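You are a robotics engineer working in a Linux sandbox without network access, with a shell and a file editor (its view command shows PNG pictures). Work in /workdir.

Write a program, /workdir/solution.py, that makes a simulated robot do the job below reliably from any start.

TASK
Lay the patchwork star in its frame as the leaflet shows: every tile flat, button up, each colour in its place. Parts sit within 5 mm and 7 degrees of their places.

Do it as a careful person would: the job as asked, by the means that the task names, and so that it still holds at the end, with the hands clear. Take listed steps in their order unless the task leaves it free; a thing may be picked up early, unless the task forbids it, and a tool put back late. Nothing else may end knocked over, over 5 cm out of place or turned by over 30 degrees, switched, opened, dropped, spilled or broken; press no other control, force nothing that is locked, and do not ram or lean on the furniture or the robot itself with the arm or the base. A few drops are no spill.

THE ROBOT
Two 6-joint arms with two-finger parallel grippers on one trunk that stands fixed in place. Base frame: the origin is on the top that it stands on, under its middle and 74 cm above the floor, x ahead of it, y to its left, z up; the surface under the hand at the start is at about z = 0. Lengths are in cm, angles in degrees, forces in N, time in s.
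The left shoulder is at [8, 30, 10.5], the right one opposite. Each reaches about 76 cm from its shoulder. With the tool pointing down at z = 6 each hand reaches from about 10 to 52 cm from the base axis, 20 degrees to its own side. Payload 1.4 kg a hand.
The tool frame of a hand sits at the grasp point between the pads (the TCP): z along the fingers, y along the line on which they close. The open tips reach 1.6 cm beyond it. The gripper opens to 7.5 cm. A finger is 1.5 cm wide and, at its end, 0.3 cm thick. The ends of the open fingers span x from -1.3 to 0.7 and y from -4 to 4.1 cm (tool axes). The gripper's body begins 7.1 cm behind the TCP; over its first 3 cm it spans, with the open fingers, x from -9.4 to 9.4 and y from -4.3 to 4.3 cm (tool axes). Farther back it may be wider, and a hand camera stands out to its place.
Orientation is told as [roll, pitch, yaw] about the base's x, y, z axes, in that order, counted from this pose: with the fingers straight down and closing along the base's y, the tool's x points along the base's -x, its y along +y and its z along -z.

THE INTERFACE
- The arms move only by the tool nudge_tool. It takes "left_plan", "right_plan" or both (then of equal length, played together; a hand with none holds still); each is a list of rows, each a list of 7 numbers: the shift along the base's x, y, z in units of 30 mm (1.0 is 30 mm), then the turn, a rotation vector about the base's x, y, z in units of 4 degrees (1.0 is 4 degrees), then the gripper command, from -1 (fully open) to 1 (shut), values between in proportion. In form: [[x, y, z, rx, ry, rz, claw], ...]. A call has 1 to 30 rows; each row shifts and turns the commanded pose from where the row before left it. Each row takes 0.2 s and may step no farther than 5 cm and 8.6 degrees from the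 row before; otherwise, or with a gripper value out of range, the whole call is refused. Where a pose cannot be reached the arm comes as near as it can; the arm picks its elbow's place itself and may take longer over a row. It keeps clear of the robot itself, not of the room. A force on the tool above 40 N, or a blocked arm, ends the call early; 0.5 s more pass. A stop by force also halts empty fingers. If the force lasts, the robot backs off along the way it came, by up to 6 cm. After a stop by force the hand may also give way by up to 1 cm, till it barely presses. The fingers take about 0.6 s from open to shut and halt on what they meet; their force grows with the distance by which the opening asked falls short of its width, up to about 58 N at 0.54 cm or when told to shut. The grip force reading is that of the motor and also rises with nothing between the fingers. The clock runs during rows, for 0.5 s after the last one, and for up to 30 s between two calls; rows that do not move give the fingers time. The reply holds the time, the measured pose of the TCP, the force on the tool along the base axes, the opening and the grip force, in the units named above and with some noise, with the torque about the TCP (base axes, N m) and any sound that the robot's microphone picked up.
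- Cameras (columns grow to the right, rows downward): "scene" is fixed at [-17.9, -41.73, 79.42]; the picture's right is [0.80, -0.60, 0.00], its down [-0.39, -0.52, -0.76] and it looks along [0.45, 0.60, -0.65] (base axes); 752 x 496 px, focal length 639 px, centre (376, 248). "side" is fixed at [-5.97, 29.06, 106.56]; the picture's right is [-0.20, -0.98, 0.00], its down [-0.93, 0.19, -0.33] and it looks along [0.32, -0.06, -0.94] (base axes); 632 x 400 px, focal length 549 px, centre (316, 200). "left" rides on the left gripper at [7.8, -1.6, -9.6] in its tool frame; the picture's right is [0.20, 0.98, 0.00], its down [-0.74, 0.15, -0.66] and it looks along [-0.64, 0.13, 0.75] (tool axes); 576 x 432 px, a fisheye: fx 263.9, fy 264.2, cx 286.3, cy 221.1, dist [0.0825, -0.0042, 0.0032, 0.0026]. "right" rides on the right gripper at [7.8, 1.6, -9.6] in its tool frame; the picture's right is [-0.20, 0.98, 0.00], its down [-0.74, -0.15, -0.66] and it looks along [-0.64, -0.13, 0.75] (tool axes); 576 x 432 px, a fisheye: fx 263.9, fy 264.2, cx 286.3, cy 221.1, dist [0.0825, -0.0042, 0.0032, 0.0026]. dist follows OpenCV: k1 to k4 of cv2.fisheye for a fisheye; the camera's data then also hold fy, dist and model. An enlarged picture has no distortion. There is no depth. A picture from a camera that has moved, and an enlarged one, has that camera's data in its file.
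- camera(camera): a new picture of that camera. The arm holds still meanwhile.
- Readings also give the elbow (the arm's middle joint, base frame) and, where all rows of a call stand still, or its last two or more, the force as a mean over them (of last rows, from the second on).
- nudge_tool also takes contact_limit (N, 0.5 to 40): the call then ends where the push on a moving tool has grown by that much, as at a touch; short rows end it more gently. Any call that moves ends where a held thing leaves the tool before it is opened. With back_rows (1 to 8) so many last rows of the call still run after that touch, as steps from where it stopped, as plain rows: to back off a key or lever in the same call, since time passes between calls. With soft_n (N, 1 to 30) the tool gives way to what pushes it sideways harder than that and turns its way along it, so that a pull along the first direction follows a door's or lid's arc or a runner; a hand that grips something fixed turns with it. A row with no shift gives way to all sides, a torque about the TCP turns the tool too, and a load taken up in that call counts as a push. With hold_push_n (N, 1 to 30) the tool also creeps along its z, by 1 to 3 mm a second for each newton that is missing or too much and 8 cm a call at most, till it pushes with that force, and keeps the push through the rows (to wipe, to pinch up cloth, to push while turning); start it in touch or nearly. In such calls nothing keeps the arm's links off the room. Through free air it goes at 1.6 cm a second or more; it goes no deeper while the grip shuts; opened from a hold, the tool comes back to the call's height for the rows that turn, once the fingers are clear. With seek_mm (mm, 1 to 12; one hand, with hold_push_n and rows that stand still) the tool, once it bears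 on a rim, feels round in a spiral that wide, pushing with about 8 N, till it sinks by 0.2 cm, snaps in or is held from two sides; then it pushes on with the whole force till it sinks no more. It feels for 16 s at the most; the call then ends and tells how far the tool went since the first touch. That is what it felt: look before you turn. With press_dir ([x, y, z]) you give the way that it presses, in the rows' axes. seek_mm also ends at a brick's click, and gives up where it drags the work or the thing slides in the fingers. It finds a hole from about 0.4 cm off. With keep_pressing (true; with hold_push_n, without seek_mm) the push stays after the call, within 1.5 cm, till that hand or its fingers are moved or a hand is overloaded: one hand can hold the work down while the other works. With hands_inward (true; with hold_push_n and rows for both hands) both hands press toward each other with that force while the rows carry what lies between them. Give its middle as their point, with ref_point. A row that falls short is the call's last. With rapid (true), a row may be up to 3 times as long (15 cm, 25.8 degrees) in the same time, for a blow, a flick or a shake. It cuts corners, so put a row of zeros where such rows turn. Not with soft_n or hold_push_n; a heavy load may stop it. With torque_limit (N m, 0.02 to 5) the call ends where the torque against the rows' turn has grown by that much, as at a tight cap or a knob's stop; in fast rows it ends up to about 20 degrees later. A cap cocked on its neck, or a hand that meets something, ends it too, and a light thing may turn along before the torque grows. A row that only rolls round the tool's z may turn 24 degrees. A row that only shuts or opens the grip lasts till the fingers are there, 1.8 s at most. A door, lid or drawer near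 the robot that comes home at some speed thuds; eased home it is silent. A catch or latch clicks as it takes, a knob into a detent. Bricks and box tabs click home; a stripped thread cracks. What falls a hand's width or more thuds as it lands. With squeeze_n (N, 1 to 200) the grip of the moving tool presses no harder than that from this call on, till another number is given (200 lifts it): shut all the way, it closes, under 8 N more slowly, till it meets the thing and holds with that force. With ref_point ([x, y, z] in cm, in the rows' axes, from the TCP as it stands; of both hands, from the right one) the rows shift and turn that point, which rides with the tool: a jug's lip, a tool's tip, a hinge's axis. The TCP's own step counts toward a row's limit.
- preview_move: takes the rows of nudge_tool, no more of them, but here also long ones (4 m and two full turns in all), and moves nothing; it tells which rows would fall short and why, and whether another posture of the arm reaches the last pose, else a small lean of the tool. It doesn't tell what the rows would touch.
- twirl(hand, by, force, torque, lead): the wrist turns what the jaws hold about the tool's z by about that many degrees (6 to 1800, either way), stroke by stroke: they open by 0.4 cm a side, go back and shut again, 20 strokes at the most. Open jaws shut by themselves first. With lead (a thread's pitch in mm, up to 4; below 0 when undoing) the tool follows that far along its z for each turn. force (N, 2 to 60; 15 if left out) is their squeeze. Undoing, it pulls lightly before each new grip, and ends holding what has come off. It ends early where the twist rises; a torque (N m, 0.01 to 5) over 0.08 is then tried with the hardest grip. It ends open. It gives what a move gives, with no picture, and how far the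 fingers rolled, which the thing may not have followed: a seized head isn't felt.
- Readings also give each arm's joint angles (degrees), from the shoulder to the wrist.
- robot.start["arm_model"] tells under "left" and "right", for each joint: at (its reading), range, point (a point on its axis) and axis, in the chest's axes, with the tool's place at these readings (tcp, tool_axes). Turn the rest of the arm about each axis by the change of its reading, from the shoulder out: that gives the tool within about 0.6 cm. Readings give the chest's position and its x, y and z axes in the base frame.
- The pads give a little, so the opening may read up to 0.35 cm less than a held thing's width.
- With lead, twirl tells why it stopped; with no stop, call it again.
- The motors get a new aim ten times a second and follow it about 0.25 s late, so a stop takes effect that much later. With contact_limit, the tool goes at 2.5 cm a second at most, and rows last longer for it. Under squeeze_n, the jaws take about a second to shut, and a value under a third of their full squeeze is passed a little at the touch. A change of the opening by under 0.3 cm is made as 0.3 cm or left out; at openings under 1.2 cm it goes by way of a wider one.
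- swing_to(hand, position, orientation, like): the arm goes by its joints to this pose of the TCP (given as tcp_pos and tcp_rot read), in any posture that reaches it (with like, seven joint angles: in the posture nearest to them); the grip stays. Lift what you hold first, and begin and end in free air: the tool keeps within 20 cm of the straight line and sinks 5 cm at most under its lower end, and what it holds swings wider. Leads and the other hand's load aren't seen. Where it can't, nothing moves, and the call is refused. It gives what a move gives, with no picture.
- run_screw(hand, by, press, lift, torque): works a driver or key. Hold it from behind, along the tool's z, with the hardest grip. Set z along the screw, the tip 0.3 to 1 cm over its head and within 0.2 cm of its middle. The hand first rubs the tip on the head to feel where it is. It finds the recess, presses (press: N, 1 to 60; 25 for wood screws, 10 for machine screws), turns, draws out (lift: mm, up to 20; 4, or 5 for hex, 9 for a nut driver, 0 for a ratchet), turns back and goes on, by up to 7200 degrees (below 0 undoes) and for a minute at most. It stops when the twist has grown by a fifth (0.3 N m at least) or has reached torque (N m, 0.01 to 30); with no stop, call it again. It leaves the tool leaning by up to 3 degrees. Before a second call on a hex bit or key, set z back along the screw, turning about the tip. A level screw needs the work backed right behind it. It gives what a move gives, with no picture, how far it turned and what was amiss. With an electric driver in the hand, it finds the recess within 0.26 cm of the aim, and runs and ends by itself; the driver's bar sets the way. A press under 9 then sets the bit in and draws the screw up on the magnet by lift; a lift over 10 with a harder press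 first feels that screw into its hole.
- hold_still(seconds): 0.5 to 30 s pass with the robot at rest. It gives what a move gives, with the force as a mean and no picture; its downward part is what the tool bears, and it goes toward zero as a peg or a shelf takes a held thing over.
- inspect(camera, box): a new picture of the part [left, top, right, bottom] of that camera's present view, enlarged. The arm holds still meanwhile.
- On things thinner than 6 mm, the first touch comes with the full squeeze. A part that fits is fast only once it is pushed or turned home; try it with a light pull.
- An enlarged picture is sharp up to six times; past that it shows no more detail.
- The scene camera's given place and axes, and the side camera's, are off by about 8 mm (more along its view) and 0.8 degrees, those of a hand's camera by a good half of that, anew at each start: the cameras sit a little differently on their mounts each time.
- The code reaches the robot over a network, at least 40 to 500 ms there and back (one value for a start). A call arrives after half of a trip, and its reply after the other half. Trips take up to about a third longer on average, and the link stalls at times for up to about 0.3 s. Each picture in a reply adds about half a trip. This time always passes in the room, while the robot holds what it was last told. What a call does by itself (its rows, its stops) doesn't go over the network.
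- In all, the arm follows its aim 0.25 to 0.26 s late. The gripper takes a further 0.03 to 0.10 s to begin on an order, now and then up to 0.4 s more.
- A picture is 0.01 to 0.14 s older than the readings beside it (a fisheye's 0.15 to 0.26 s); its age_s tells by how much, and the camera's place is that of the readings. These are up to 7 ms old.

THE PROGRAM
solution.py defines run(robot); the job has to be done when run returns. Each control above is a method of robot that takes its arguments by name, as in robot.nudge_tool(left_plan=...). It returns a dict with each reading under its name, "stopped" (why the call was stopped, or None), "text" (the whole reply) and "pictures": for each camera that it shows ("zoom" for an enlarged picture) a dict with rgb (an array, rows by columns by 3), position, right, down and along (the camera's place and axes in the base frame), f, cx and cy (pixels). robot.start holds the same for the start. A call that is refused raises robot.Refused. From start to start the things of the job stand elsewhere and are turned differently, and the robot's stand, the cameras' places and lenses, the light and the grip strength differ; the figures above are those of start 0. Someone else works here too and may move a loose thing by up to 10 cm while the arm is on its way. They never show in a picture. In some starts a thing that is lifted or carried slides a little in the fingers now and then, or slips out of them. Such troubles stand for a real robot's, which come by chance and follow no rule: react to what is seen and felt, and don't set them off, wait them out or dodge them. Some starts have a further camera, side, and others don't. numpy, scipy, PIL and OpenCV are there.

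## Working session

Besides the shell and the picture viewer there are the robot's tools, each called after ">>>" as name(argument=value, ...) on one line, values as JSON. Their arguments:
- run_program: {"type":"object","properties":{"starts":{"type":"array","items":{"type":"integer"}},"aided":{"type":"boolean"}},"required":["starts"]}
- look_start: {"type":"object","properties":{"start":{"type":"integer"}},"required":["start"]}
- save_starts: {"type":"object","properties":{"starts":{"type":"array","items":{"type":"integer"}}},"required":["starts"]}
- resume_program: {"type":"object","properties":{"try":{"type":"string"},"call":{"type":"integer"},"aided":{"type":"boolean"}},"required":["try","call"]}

Start 0 reads:
time_s: 0.0
left_tcp_pos: [39.88, 29.19, 11.57]
left_tcp_rot: [-1.2, 0.0, 0.3]
left_wrist_force: [-0.4, 0.0, -0.8]
left_torque: [0.0, -0.04, 0.01]
left_gripper_width: 7.5
left_grip_force: 0.1
left_joint angles: [0.7, 24.8, 0.0, 76.4, 78.8, 88.8, 1.0]
left_elbow: [19.1, 29.81, 34.51]
right_tcp_pos: [40.05, -29.34, 12.23]
right_tcp_rot: [0.9, 0.2, -0.3]
right_wrist_force: [0.1, -0.5, -0.3]
right_torque: [0.01, -0.01, -0.01]
right_gripper_width: 7.5
right_grip_force: 0.0
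right_joint angles: [0.5, 25.5, 0.0, 73.9, 80.8, 89.1, 0.9]
right_elbow: [19.38, -29.91, 34.29]
chest position: [-0.02, 0.01, 10.53]
chest axes: [[1.0, 0.0, 0.0], [0.0, 1.0, 0.0], [0.0, 0.0, 1.0]]
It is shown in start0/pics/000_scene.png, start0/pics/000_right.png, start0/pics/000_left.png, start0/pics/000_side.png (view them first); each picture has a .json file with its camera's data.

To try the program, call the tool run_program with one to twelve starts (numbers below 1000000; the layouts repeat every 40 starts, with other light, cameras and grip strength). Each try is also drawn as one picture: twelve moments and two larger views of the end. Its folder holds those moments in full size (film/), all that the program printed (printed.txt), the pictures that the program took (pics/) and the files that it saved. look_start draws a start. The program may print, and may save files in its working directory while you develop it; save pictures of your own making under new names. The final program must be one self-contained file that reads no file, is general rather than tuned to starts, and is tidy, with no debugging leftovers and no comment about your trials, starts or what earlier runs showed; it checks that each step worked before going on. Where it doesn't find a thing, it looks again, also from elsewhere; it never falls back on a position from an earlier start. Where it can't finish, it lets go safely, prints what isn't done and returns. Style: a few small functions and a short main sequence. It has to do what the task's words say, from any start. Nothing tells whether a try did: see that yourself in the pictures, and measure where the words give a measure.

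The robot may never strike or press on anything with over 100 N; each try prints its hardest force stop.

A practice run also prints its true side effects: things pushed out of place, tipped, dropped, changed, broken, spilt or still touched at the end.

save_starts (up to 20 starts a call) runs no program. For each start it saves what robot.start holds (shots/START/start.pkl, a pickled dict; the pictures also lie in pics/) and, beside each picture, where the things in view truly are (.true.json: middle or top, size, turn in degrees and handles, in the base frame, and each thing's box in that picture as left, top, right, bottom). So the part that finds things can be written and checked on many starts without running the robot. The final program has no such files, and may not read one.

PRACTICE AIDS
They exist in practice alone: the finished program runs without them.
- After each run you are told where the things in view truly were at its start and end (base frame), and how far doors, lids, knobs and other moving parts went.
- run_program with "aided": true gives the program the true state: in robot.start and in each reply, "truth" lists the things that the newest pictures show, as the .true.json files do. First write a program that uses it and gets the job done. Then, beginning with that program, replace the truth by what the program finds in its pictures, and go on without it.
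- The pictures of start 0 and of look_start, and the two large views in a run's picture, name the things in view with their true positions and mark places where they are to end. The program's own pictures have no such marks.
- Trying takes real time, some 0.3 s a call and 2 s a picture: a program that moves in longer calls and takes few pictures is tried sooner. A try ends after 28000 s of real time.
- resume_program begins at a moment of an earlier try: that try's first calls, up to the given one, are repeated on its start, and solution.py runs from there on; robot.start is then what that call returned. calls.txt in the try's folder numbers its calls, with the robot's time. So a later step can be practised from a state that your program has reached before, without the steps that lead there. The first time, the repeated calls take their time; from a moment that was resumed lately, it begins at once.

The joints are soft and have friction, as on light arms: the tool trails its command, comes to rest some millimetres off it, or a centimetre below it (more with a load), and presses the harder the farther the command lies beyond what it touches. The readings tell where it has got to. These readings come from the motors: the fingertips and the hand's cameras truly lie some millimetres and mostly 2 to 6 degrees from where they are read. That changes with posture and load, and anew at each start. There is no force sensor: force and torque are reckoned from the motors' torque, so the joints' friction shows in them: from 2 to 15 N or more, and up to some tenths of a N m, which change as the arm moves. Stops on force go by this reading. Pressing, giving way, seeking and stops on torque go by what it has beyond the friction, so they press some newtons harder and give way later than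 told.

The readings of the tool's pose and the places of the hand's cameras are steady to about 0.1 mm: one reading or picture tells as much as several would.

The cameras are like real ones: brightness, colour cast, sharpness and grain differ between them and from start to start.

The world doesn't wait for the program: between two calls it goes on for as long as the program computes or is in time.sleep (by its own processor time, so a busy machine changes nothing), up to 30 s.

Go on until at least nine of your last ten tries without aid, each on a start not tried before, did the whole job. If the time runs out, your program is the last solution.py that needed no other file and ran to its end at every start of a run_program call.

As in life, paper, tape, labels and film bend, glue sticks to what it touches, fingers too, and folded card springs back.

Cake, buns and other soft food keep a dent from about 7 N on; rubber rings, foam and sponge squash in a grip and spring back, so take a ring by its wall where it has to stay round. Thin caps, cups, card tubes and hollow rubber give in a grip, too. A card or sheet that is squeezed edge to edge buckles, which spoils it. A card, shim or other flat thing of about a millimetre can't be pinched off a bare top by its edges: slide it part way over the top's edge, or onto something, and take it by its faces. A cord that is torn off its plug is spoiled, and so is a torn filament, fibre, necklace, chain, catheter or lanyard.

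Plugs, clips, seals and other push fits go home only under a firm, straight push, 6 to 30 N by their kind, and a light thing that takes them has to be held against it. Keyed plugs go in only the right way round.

```bash
cd /workdir; ls -laR . | head -50; nproc; python3 -c "import cv2, numpy, scipy; print(cv2.__version__, numpy.__version__, scipy.__version__)"; for f in start0/pics/*.json; do echo $f; cat $f; echo; done
```

```text
.:
total 16
drwxr-xr-x  4 agent agent 4096 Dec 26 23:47 .
drwxr-xr-x 22 root  root  4096 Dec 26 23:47 ..
drwxr-xr-x  2 agent agent 4096 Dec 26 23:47 pics
drwxr-xr-x  3 agent agent 4096 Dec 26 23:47 start0

./pics:
total 8
drwxr-xr-x 2 agent agent 4096 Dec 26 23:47 .
drwxr-xr-x 4 agent agent 4096 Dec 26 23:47 ..

./start0:
total 12
drwxr-xr-x 3 agent agent 4096 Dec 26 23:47 .
drwxr-xr-x 4 agent agent 4096 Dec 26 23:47 ..
drwxr-xr-x 2 agent agent 4096 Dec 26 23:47 pics

./start0/pics:
total 1804
drwxr-xr-x 2 agent agent   4096 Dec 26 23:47 .
drwxr-xr-x 3 agent agent   4096 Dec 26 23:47 ..
-rw-r--r-- 1 agent agent    271 Jan  1  1970 000_left.json
-rw-r--r-- 1 agent agent 390407 Jan  1  1970 000_left.png
-rw-r--r-- 1 agent agent    273 Jan  1  1970 000_right.json
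-rw-r--r-- 1 agent agent 317977 Jan  1  1970 000_right.png
-rw-r--r-- 1 agent agent    196 Jan  1  1970 000_scene.json
-rw-r--r-- 1 agent agent 664981 Jan  1  1970 000_scene.png
-rw-r--r-- 1 agent agent    195 Jan  1  1970 000_side.json
-rw-r--r-- 1 agent agent 438512 Jan  1  1970 000_side.png
2
4.12.0 2.3.5 1.16.1
start0/pics/000_left.json
{"position": [32.05, 27.75, 21.23], "right": [-0.2074, 0.978, -0.0189], "down": [0.7383, 0.1691, 0.6529], "along": [0.6418, 0.1215, -0.7572], "f": 263.9, "cx": 286.3, "cy": 221.1, "fy": 264.2, "dist": [0.0825, -0.0042, 0.0032, 0.0026], "model": "fisheye", "age_s": 0.214}
start0/pics/000_right.json
{"position": [32.33, -27.69, 21.97], "right": [0.2099, 0.9776, 0.0159], "down": [0.7397, -0.1693, 0.6513], "along": [0.6394, -0.1249, -0.7587], "f": 263.9, "cx": 286.3, "cy": 221.1, "fy": 264.2, "dist": [0.0825, -0.0042, 0.0032, 0.0026], "model": "fisheye", "age_s": 0.225}
start0/pics/000_scene.json
{"position": [-17.9, -41.73, 79.42], "right": [0.7998, -0.6002, 0.0], "down": [-0.3928, -0.5234, -0.7561], "along": [0.4539, 0.6048, -0.6544], "f": 639.1, "cx": 376.0, "cy": 248.0, "age_s": 0.101}
start0/pics/000_side.json
{"position": [-5.97, 29.06, 106.56], "right": [-0.1972, -0.9804, 0.0], "down": [-0.9265, 0.1864, -0.327], "along": [0.3205, -0.0645, -0.945], "f": 549.3, "cx": 316.0, "cy": 200.0, "age_s": 0.118}
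```

View /workdir/start0/pics/000_scene.png

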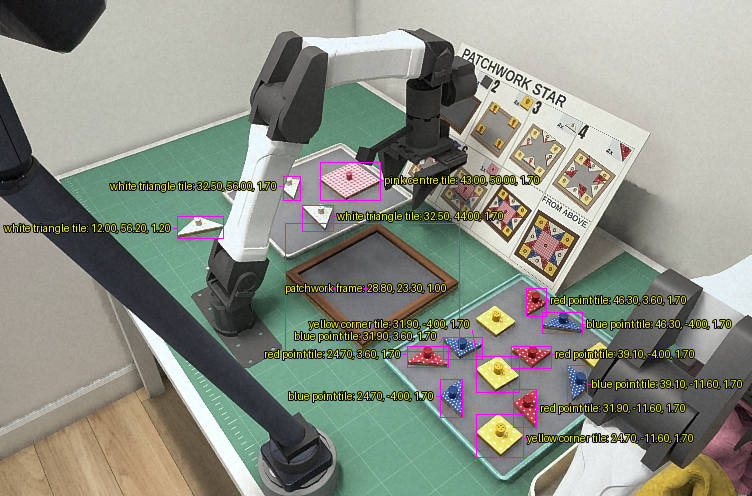

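View /workdir/start0/pics/000_side.png

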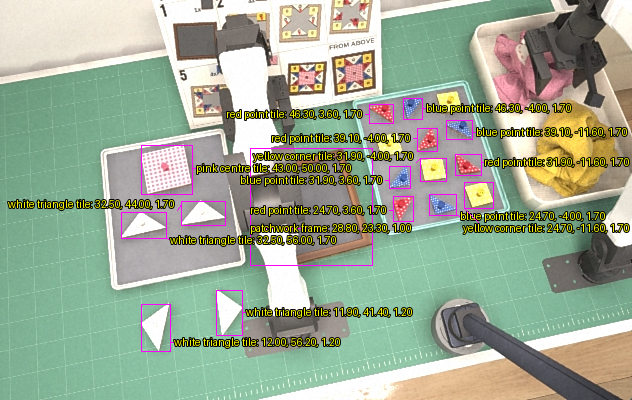

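View /workdir/start0/pics/000_left.png

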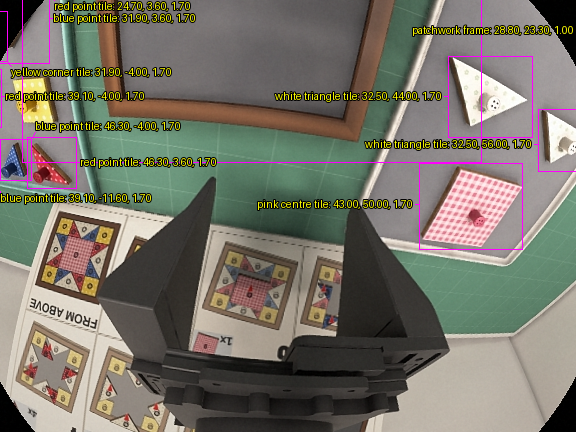

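View /workdir/start0/pics/000_right.png

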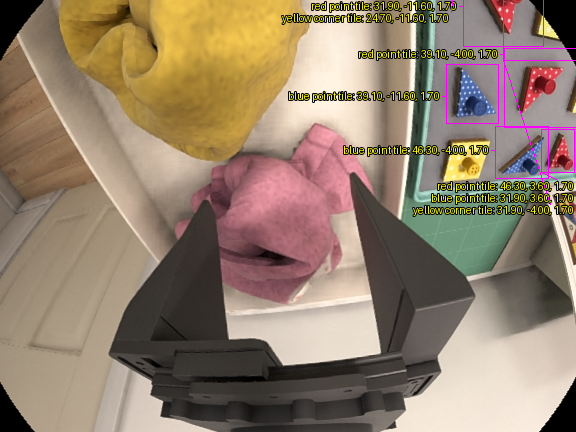

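>>> save_starts(starts=[0,1,2,3,4,5,6,7,8,9,10,11,12,13,14,15,16,17,18,19])

```text
shots/0: start.pkl, pics/000_scene.true.json, pics/000_right.true.json, pics/000_left.true.json, pics/000_side.true.json
shots/1: start.pkl, pics/000_scene.true.json, pics/000_right.true.json, pics/000_left.true.json, pics/000_side.true.json
shots/2: start.pkl, pics/000_scene.true.json, pics/000_right.true.json, pics/000_left.true.json, pics/000_side.true.json
shots/3: start.pkl, pics/000_scene.true.json, pics/000_right.true.json, pics/000_left.true.json, pics/000_side.true.json
shots/4: start.pkl, pics/000_scene.true.json, pics/000_right.true.json, pics/000_left.true.json, pics/000_side.true.json
shots/5: start.pkl, pics/000_scene.true.json, pics/000_right.true.json, pics/000_left.true.json, pics/000_side.true.json
shots/6: start.pkl, pics/000_scene.true.json, pics/000_right.true.json, pics/000_left.true.json, pics/000_side.true.json
shots/7: start.pkl, pics/000_scene.true.json, pics/000_right.true.json, pics/000_left.true.json, pics/000_side.true.json
shots/8: start.pkl, pics/000_scene.true.json, pics/000_right.true.json, pics/000_left.true.json, pics/000_side.true.json
shots/9: start.pkl, pics/000_scene.true.json, pics/000_right.true.json, pics/000_left.true.json, pics/000_side.true.json
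shots/10: start.pkl, pics/000_scene.true.json, pics/000_right.true.json, pics/000_left.true.json, pics/000_side.true.json
shots/11: start.pkl, pics/000_scene.true.json, pics/000_right.true.json, pics/000_left.true.json, pics/000_side.true.json
shots/12: start.pkl, pics/000_scene.true.json, pics/000_right.true.json, pics/000_left.true.json, pics/000_side.true.json
shots/13: start.pkl, pics/000_scene.true.json, pics/000_right.true.json, pics/000_left.true.json, pics/000_side.true.json
shots/14: start.pkl, pics/000_scene.true.json, pics/000_right.true.json, pics/000_left.true.json, pics/000_side.true.json
shots/15: start.pkl, pics/000_scene.true.json, pics/000_right.true.json, pics/000_left.true.json, pics/000_side.true.json
shots/16: start.pkl, pics/000_scene.true.json, pics/000_right.true.json, pics/000_left.true.json, pics/000_side.true.json
shots/17: start.pkl, pics/000_scene.true.json, pics/000_right.true.json, pics/000_left.true.json, pics/000_side.true.json
shots/18: start.pkl, pics/000_scene.true.json, pics/000_right.true.json, pics/000_left.true.json, pics/000_side.true.json
shots/19: start.pkl, pics/000_scene.true.json, pics/000_right.true.json, pics/000_left.true.json, pics/000_side.true.json
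```

>>> look_start(start=1)

```text
time_s: 0.0
left_tcp_pos: [39.92, 29.22, 11.49]
left_tcp_rot: [-1.1, -0.1, 0.3]
left_wrist_force: [-0.4, -0.3, -0.4]
left_torque: [-0.01, -0.05, 0.0]
left_gripper_width: 7.49
left_grip_force: 0.0
left_joint angles: [0.6, 24.8, 0.0, 76.5, 78.6, 88.9, 0.9]
left_elbow: [19.1, 29.93, 34.5]
right_tcp_pos: [39.97, -29.23, 12.22]
right_tcp_rot: [1.1, 0.4, -0.6]
right_wrist_force: [0.3, 0.5, -0.1]
right_torque: [-0.03, -0.02, -0.02]
right_gripper_width: 7.49
right_grip_force: 0.0
right_joint angles: [0.6, 25.5, 0.0, 74.0, 80.9, 88.9, 1.2]
right_elbow: [19.39, -29.88, 34.29]
chest position: [-0.01, 0.0, 10.51]
chest axes: [[1.0, 0.0, 0.0], [0.0, 1.0, 0.0], [0.0, 0.0, 1.0]]
pictures: runs/002_start1/pics/000_scene.png, runs/002_start1/pics/000_right.png, runs/002_start1/pics/000_left.png, runs/002_start1/pics/000_side.png
```

```bash
cd /workdir; cat shots/0/pics/000_scene.true.json; echo; cat shots/0/pics/000_side.true.json; echo; python3 -c "
import pickle
d=pickle.load(open('shots/0/start.pkl','rb'))
for k,v in d.items():
    if k=='pictures':
        for c,p in v.items(): print(c,{a:(b if a!='rgb' else b.shape) for a,b in p.items()})
    else: print(k,repr(v))
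"; ls shots/0 shots/0/pics
```

```text
{"time_s": 0.0, "things": [{"name": "patchwork frame", "centre": [28.8, 23.3, 1.0], "size": [21.2, 21.2, 2.0], "yaw": -177.0, "tilt": 0, "foot_top_z": [0.0, 2.0], "box": [285, 223, 459, 351]}, {"name": "pink centre tile", "centre": [43.0, 50.0, 1.7], "size": [8.9, 8.9, 2.4], "yaw": -87.0, "tilt": 0, "foot_top_z": [0.5, 2.9], "box": [320, 162, 380, 200]}, {"name": "red point tile", "centre": [24.7, 3.6, 1.7], "size": [4.4, 4.4, 2.4], "yaw": -177.0, "tilt": 0, "foot_top_z": [0.5, 2.9], "box": [407, 346, 448, 367]}, {"name": "red point tile", "centre": [31.9, -11.6, 1.7], "size": [4.4, 4.4, 2.4], "yaw": -94.0, "tilt": 0, "foot_top_z": [0.5, 2.9], "box": [513, 389, 536, 427]}, {"name": "red point tile", "centre": [39.1, -4.0, 1.7], "size": [4.4, 4.4, 2.4], "yaw": 2.0, "tilt": 0, "foot_top_z": [0.5, 2.9], "box": [511, 346, 551, 368]}, {"name": "red point tile", "centre": [46.3, 3.6, 1.7], "size": [4.4, 4.4, 2.4], "yaw": 88.0, "tilt": 0, "foot_top_z": [0.5, 2.9], "box": [526, 288, 546, 316]}, {"name": "blue point tile", "centre": [24.7, -4.0, 1.7], "size": [4.4, 4.4, 2.4], "yaw": -87.0, "tilt": 0, "foot_top_z": [0.5, 2.9], "box": [440, 379, 462, 417]}, {"name": "blue point tile", "centre": [31.9, 3.6, 1.7], "size": [4.4, 4.4, 2.4], "yaw": -4.0, "tilt": 0, "foot_top_z": [0.5, 2.9], "box": [443, 337, 482, 359]}, {"name": "blue point tile", "centre": [39.1, -11.6, 1.7], "size": [4.4, 4.4, 2.4], "yaw": 92.0, "tilt": 0, "foot_top_z": [0.5, 2.9], "box": [567, 365, 587, 401]}, {"name": "blue point tile", "centre": [46.3, -4.0, 1.7], "size": [4.4, 4.4, 2.4], "yaw": 178.0, "tilt": 0, "foot_top_z": [0.5, 2.9], "box": [542, 312, 582, 333]}, {"name": "white triangle tile", "centre": [12.0, 56.2, 1.2], "size": [8.9, 4.4, 2.4], "yaw": -19.0, "tilt": 0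, "foot_top_z": [0.0, 2.4], "box": [177, 216, 223, 238]}, {"name": "white triangle tile", "centre": [11.9, 41.4, 1.2], "size": [8.9, 4.4, 2.4], "yaw": 179.0, "tilt": 0, "foot_top_z": [0.0, 2.4]}, {"name": "white triangle tile", "centre": [32.5, 56.0, 1.7], "size": [8.9, 4.4, 2.4], "yaw": -88.0, "tilt": 0, "foot_top_z": [0.5, 2.9], "box": [283, 176, 300, 200]}, {"name": "white triangle tile", "centre": [32.5, 44.0, 1.7], "size": [8.9, 4.4, 2.4], "yaw": -92.0, "tilt": 0, "foot_top_z": [0.5, 2.9], "box": [302, 205, 333, 231]}, {"name": "yellow corner tile", "centre": [24.7, -11.6, 1.7], "size": [4.4, 4.4, 2.4], "yaw": -87.0, "tilt": 0, "foot_top_z": [0.5, 2.9], "box": [476, 414, 523, 457]}, {"name": "yellow corner tile", "centre": [31.9, -4.0, 1.7], "size": [4.4, 4.4, 2.4], "yaw": -94.0, "tilt": 0, "foot_top_z": [0.5, 2.9], "box": [476, 356, 519, 392]}]}
{"time_s": 0.0, "things": [{"name": "patchwork frame", "centre": [28.8, 23.3, 1.0], "size": [21.2, 21.2, 2.0], "yaw": -177.0, "tilt": 0, "foot_top_z": [0.0, 2.0], "box": [250, 148, 372, 265]}, {"name": "pink centre tile", "centre": [43.0, 50.0, 1.7], "size": [8.9, 8.9, 2.4], "yaw": -87.0, "tilt": 0, "foot_top_z": [0.5, 2.9], "box": [141, 145, 192, 194]}, {"name": "red point tile", "centre": [24.7, 3.6, 1.7], "size": [4.4, 4.4, 2.4], "yaw": -177.0, "tilt": 0, "foot_top_z": [0.5, 2.9], "box": [393, 196, 413, 221]}, {"name": "red point tile", "centre": [31.9, -11.6, 1.7], "size": [4.4, 4.4, 2.4], "yaw": -94.0, "tilt": 0, "foot_top_z": [0.5, 2.9], "box": [455, 154, 481, 175]}, {"name": "red point tile", "centre": [39.1, -4.0, 1.7], "size": [4.4, 4.4, 2.4], "yaw": 2.0, "tilt": 0, "foot_top_z": [0.5, 2.9], "box": [417, 128, 437, 151]}, {"name": "red point tile", "centre": [46.3, 3.6, 1.7], "size": [4.4, 4.4, 2.4], "yaw": 88.0, "tilt":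 0, "foot_top_z": [0.5, 2.9], "box": [369, 104, 393, 123]}, {"name": "blue point tile", "centre": [24.7, -4.0, 1.7], "size": [4.4, 4.4, 2.4], "yaw": -87.0, "tilt": 0, "foot_top_z": [0.5, 2.9], "box": [429, 194, 456, 215]}, {"name": "blue point tile", "centre": [31.9, 3.6, 1.7], "size": [4.4, 4.4, 2.4], "yaw": -4.0, "tilt": 0, "foot_top_z": [0.5, 2.9], "box": [389, 166, 410, 188]}, {"name": "blue point tile", "centre": [39.1, -11.6, 1.7], "size": [4.4, 4.4, 2.4], "yaw": 92.0, "tilt": 0, "foot_top_z": [0.5, 2.9], "box": [446, 120, 472, 139]}, {"name": "blue point tile", "centre": [46.3, -4.0, 1.7], "size": [4.4, 4.4, 2.4], "yaw": 178.0, "tilt": 0, "foot_top_z": [0.5, 2.9], "box": [403, 98, 422, 119]}, {"name": "white triangle tile", "centre": [12.0, 56.2, 1.2], "size": [8.9, 4.4, 2.4], "yaw": -19.0, "tilt": 0, "foot_top_z": [0.0, 2.4], "box": [141, 304, 170, 351]}, {"name": "white triangle tile", "centre": [11.9, 41.4, 1.2], "size": [8.9, 4.4, 2.4], "yaw": 179.0, "tilt": 0, "foot_top_z": [0.0, 2.4], "box": [216, 290, 242, 335]}, {"name": "white triangle tile", "centre": [32.5, 56.0, 1.7], "size": [8.9, 4.4, 2.4], "yaw": -88.0, "tilt": 0, "foot_top_z": [0.5, 2.9], "box": [121, 212, 166, 238]}, {"name": "white triangle tile", "centre": [32.5, 44.0, 1.7], "size": [8.9, 4.4, 2.4], "yaw": -92.0, "tilt": 0, "foot_top_z": [0.5, 2.9], "box": [181, 201, 225, 225]}, {"name": "yellow corner tile", "centre": [24.7, -11.6, 1.7], "size": [4.4, 4.4, 2.4], "yaw": -87.0, "tilt": 0, "foot_top_z": [0.5, 2.9], "box": [464, 182, 493, 208]}, {"name": "yellow corner tile", "centre": [31.9, -4.0, 1.7], "size": [4.4, 4.4, 2.4], "yaw": -94.0, "tilt": 0, "foot_top_z": [0.5, 2.9], "box": [420, 158, 446, 181]}]}
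stopped None
text 'time_s: 0.0\nleft_tcp_pos: [39.88, 29.19, 11.57]\nleft_tcp_rot: [-1.2, 0.0, 0.3]\nleft_wrist_force: [-0.4, 0.0, -0.8]\nleft_torque: [0.0, -0.04, 0.01]\nleft_gripper_width: 7.5\nleft_grip_force: 0.1\nleft_joint angles: [0.7, 24.8, 0.0, 76.4, 78.8, 88.8, 1.0]\nleft_elbow: [19.1, 29.81, 34.51]\nright_tcp_pos: [40.05, -29.34, 12.23]\nright_tcp_rot: [0.9, 0.2, -0.3]\nright_wrist_force: [0.1, -0.5, -0.3]\nright_torque: [0.01, -0.01, -0.01]\nright_gripper_width: 7.5\nright_grip_force: 0.0\nright_joint angles: [0.5, 25.5, 0.0, 73.9, 80.8, 89.1, 0.9]\nright_elbow: [19.38, -29.91, 34.29]\nchest position: [-0.02, 0.01, 10.53]\nchest axes: [[1.0, 0.0, 0.0], [0.0, 1.0, 0.0], [0.0, 0.0, 1.0]]'
time_s 0.0
left_tcp_pos [39.88, 29.19, 11.57]
left_tcp_rot [-1.2, 0.0, 0.3]
left_wrist_force [-0.4, 0.0, -0.8]
left_torque [0.0, -0.04, 0.01]
left_gripper_width 7.5
left_grip_force 0.1
left_joint angles [0.7, 24.8, 0.0, 76.4, 78.8, 88.8, 1.0]
left_elbow [19.1, 29.81, 34.51]
right_tcp_pos [40.05, -29.34, 12.23]
right_tcp_rot [0.9, 0.2, -0.3]
right_wrist_force [0.1, -0.5, -0.3]
right_torque [0.01, -0.01, -0.01]
right_gripper_width 7.5
right_grip_force 0.0
right_joint angles [0.5, 25.5, 0.0, 73.9, 80.8, 89.1, 0.9]
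right_elbow [19.38, -29.91, 34.29]
chest position [-0.02, 0.01, 10.53]
chest axes [[1.0, 0.0, 0.0], [0.0, 1.0, 0.0], [0.0, 0.0, 1.0]]
scene {'position': array([-17.9 , -41.73,  79.42]), 'right': array([ 0.7998, -0.6002,  0.    ]), 'down': array([-0.3928, -0.5234, -0.7561]), 'along': array([ 0.4539,  0.6048, -0.6544]), 'f': 639.1, 'cx': 376.0, 'cy': 248.0, 'age_s': 0.101, 'rgb': (496, 752, 3)}
right {'position': array([ 32.33, -27.69,  21.97]), 'right': array([0.2099, 0.9776, 0.0159]), 'down': array([ 0.7397, -0.1693,  0.6513]), 'along': array([ 0.6394, -0.1249, -0.7587]), 'f': 263.9, 'cx': 286.3, 'cy': 221.1, 'fy': 264.2, 'dist': array([ 0.0825, -0.0042,  0.0032,  0.0026]), 'model': 'fisheye', 'age_s': 0.225, 'rgb': (432, 576, 3)}
left {'position': array([32.05, 27.75, 21.23]), 'right': array([-0.2074,  0.978 , -0.0189]), 'down': array([0.7383, 0.1691, 0.6529]), 'along': array([ 0.6418,  0.1215, -0.7572]), 'f': 263.9, 'cx': 286.3, 'cy': 221.1, 'fy': 264.2, 'dist': array([ 0.0825, -0.0042,  0.0032,  0.0026]), 'model': 'fisheye', 'age_s': 0.214, 'rgb': (432, 576, 3)}
side {'position': array([ -5.97,  29.06, 106.56]), 'right': array([-0.1972, -0.9804,  0.    ]), 'down': array([-0.9265,  0.1864, -0.327 ]), 'along': array([ 0.3205, -0.0645, -0.945 ]), 'f': 549.3, 'cx': 316.0, 'cy': 200.0, 'age_s': 0.118, 'rgb': (400, 632, 3)}
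arm_model {'left': {'at': [0.65, 24.82, 0.0, 76.41, 78.79, 88.84, 0.98], 'range': [[-148.0, 173.0], [-88.0, 118.0], [0.0, 0.0], [2.0, 175.0], [-88.0, 88.0], [2.0, 178.0], [-118.0, 118.0]], 'point': [[6.0, 30.0, -4.09], [8.0, 29.97, 0.0], [8.0, 29.97, 0.0], [19.08, 29.85, 23.97], [44.28, 29.56, 25.08], [48.23, 29.52, 17.68], [44.27, 29.49, 14.15]], 'axis': [[0.0, 0.0, -1.0], [0.0114, 0.9999, 0.0], [0.0, 0.0, 0.0], [0.0114, 0.9999, 0.0], [0.0114, 0.9999, 0.0], [0.9999, -0.0114, -0.0004], [0.0006, 0.0202, 0.9998]], 'slides': [False, False, False, False, False, False, False], 'tcp': [39.87, 29.2, 1.06], 'tool_axes': [[-1.0, -0.0057, 0.0007], [-0.0057, 0.9998, -0.0202], [-0.0006, -0.0202, -0.9998]]}, 'right': {'at': [0.54, 25.53, 0.0, 73.86, 80.79, 89.08, 0.89], 'range': [[-148.0, 173.0], [-88.0, 118.0], [0.0, 0.0], [2.0, 175.0], [-88.0, 88.0], [2.0, 178.0], [-118.0, 118.0]], 'point': [[6.0, -30.0, -4.09], [8.0, -29.98, 0.0], [8.0, -29.98, 0.0], [19.38, -29.87, 23.82], [44.53, -29.63, 25.74], [48.46, -29.6, 18.33], [44.49, -29.58, 14.81]], 'axis': [[0.0, 0.0, 1.0], [-0.0094, 1.0, 0.0], [0.0, 0.0, 0.0], [-0.0094, 1.0, 0.0], [-0.0094, 1.0, 0.0], [-1.0, -0.0094, 0.0032], [-0.0034, 0.016, -0.9999]], 'slides': [False, False, False, False, False, False, False], 'tcp': [40.05, -29.34, 1.73], 'tool_axes': [[-1.0, 0.006, 0.0035], [0.0061, 0.9999, 0.0159], [-0.0034, 0.016, -0.9999]]}}
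shots/0:
pics
start.pkl

shots/0/pics:
000_left.json
000_left.png
000_left.true.json
000_right.json
000_right.png
000_right.true.json
000_scene.json
000_scene.png
000_scene.true.json
000_side.json
000_side.png
000_side.true.json
```

>>> save_starts(starts=[20,21,22,23,24,25,26,27,28,29,30,31,32,33,34,35,36,37,38,39])

```text
shots/20: start.pkl, pics/000_scene.true.json, pics/000_right.true.json, pics/000_left.true.json, pics/000_side.true.json
shots/21: start.pkl, pics/000_scene.true.json, pics/000_right.true.json, pics/000_left.true.json, pics/000_side.true.json
shots/22: start.pkl, pics/000_scene.true.json, pics/000_right.true.json, pics/000_left.true.json, pics/000_side.true.json
shots/23: start.pkl, pics/000_scene.true.json, pics/000_right.true.json, pics/000_left.true.json, pics/000_side.true.json
shots/24: start.pkl, pics/000_scene.true.json, pics/000_right.true.json, pics/000_left.true.json, pics/000_side.true.json
shots/25: start.pkl, pics/000_scene.true.json, pics/000_right.true.json, pics/000_left.true.json, pics/000_side.true.json
shots/26: start.pkl, pics/000_scene.true.json, pics/000_right.true.json, pics/000_left.true.json, pics/000_side.true.json
shots/27: start.pkl, pics/000_scene.true.json, pics/000_right.true.json, pics/000_left.true.json, pics/000_side.true.json
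shots/28: start.pkl, pics/000_scene.true.json, pics/000_right.true.json, pics/000_left.true.json, pics/000_side.true.json
shots/29: start.pkl, pics/000_scene.true.json, pics/000_right.true.json, pics/000_left.true.json, pics/000_side.true.json
shots/30: start.pkl, pics/000_scene.true.json, pics/000_right.true.json, pics/000_left.true.json, pics/000_side.true.json
shots/31: start.pkl, pics/000_scene.true.json, pics/000_right.true.json, pics/000_left.true.json, pics/000_side.true.json
shots/32: start.pkl, pics/000_scene.true.json, pics/000_right.true.json, pics/000_left.true.json, pics/000_side.true.json
shots/33: start.pkl, pics/000_scene.true.json, pics/000_right.true.json, pics/000_left.true.json, pics/000_side.true.json
shots/34: start.pkl, pics/000_scene.true.json, pics/000_right.true.json, pics/000_left.true.json, pics/000_side.true.json
shots/35: start.pkl, pics/000_scene.true.json, pics/000_right.true.json, pics/000_left.true.json, pics/000_side.true.json
shots/36: start.pkl, pics/000_scene.true.json, pics/000_right.true.json, pics/000_left.true.json, pics/000_side.true.json
shots/37: start.pkl, pics/000_scene.true.json, pics/000_right.true.json, pics/000_left.true.json, pics/000_side.true.json
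shots/38: start.pkl, pics/000_scene.true.json, pics/000_right.true.json, pics/000_left.true.json, pics/000_side.true.json
shots/39: start.pkl, pics/000_scene.true.json, pics/000_right.true.json, pics/000_left.true.json, pics/000_side.true.json
```

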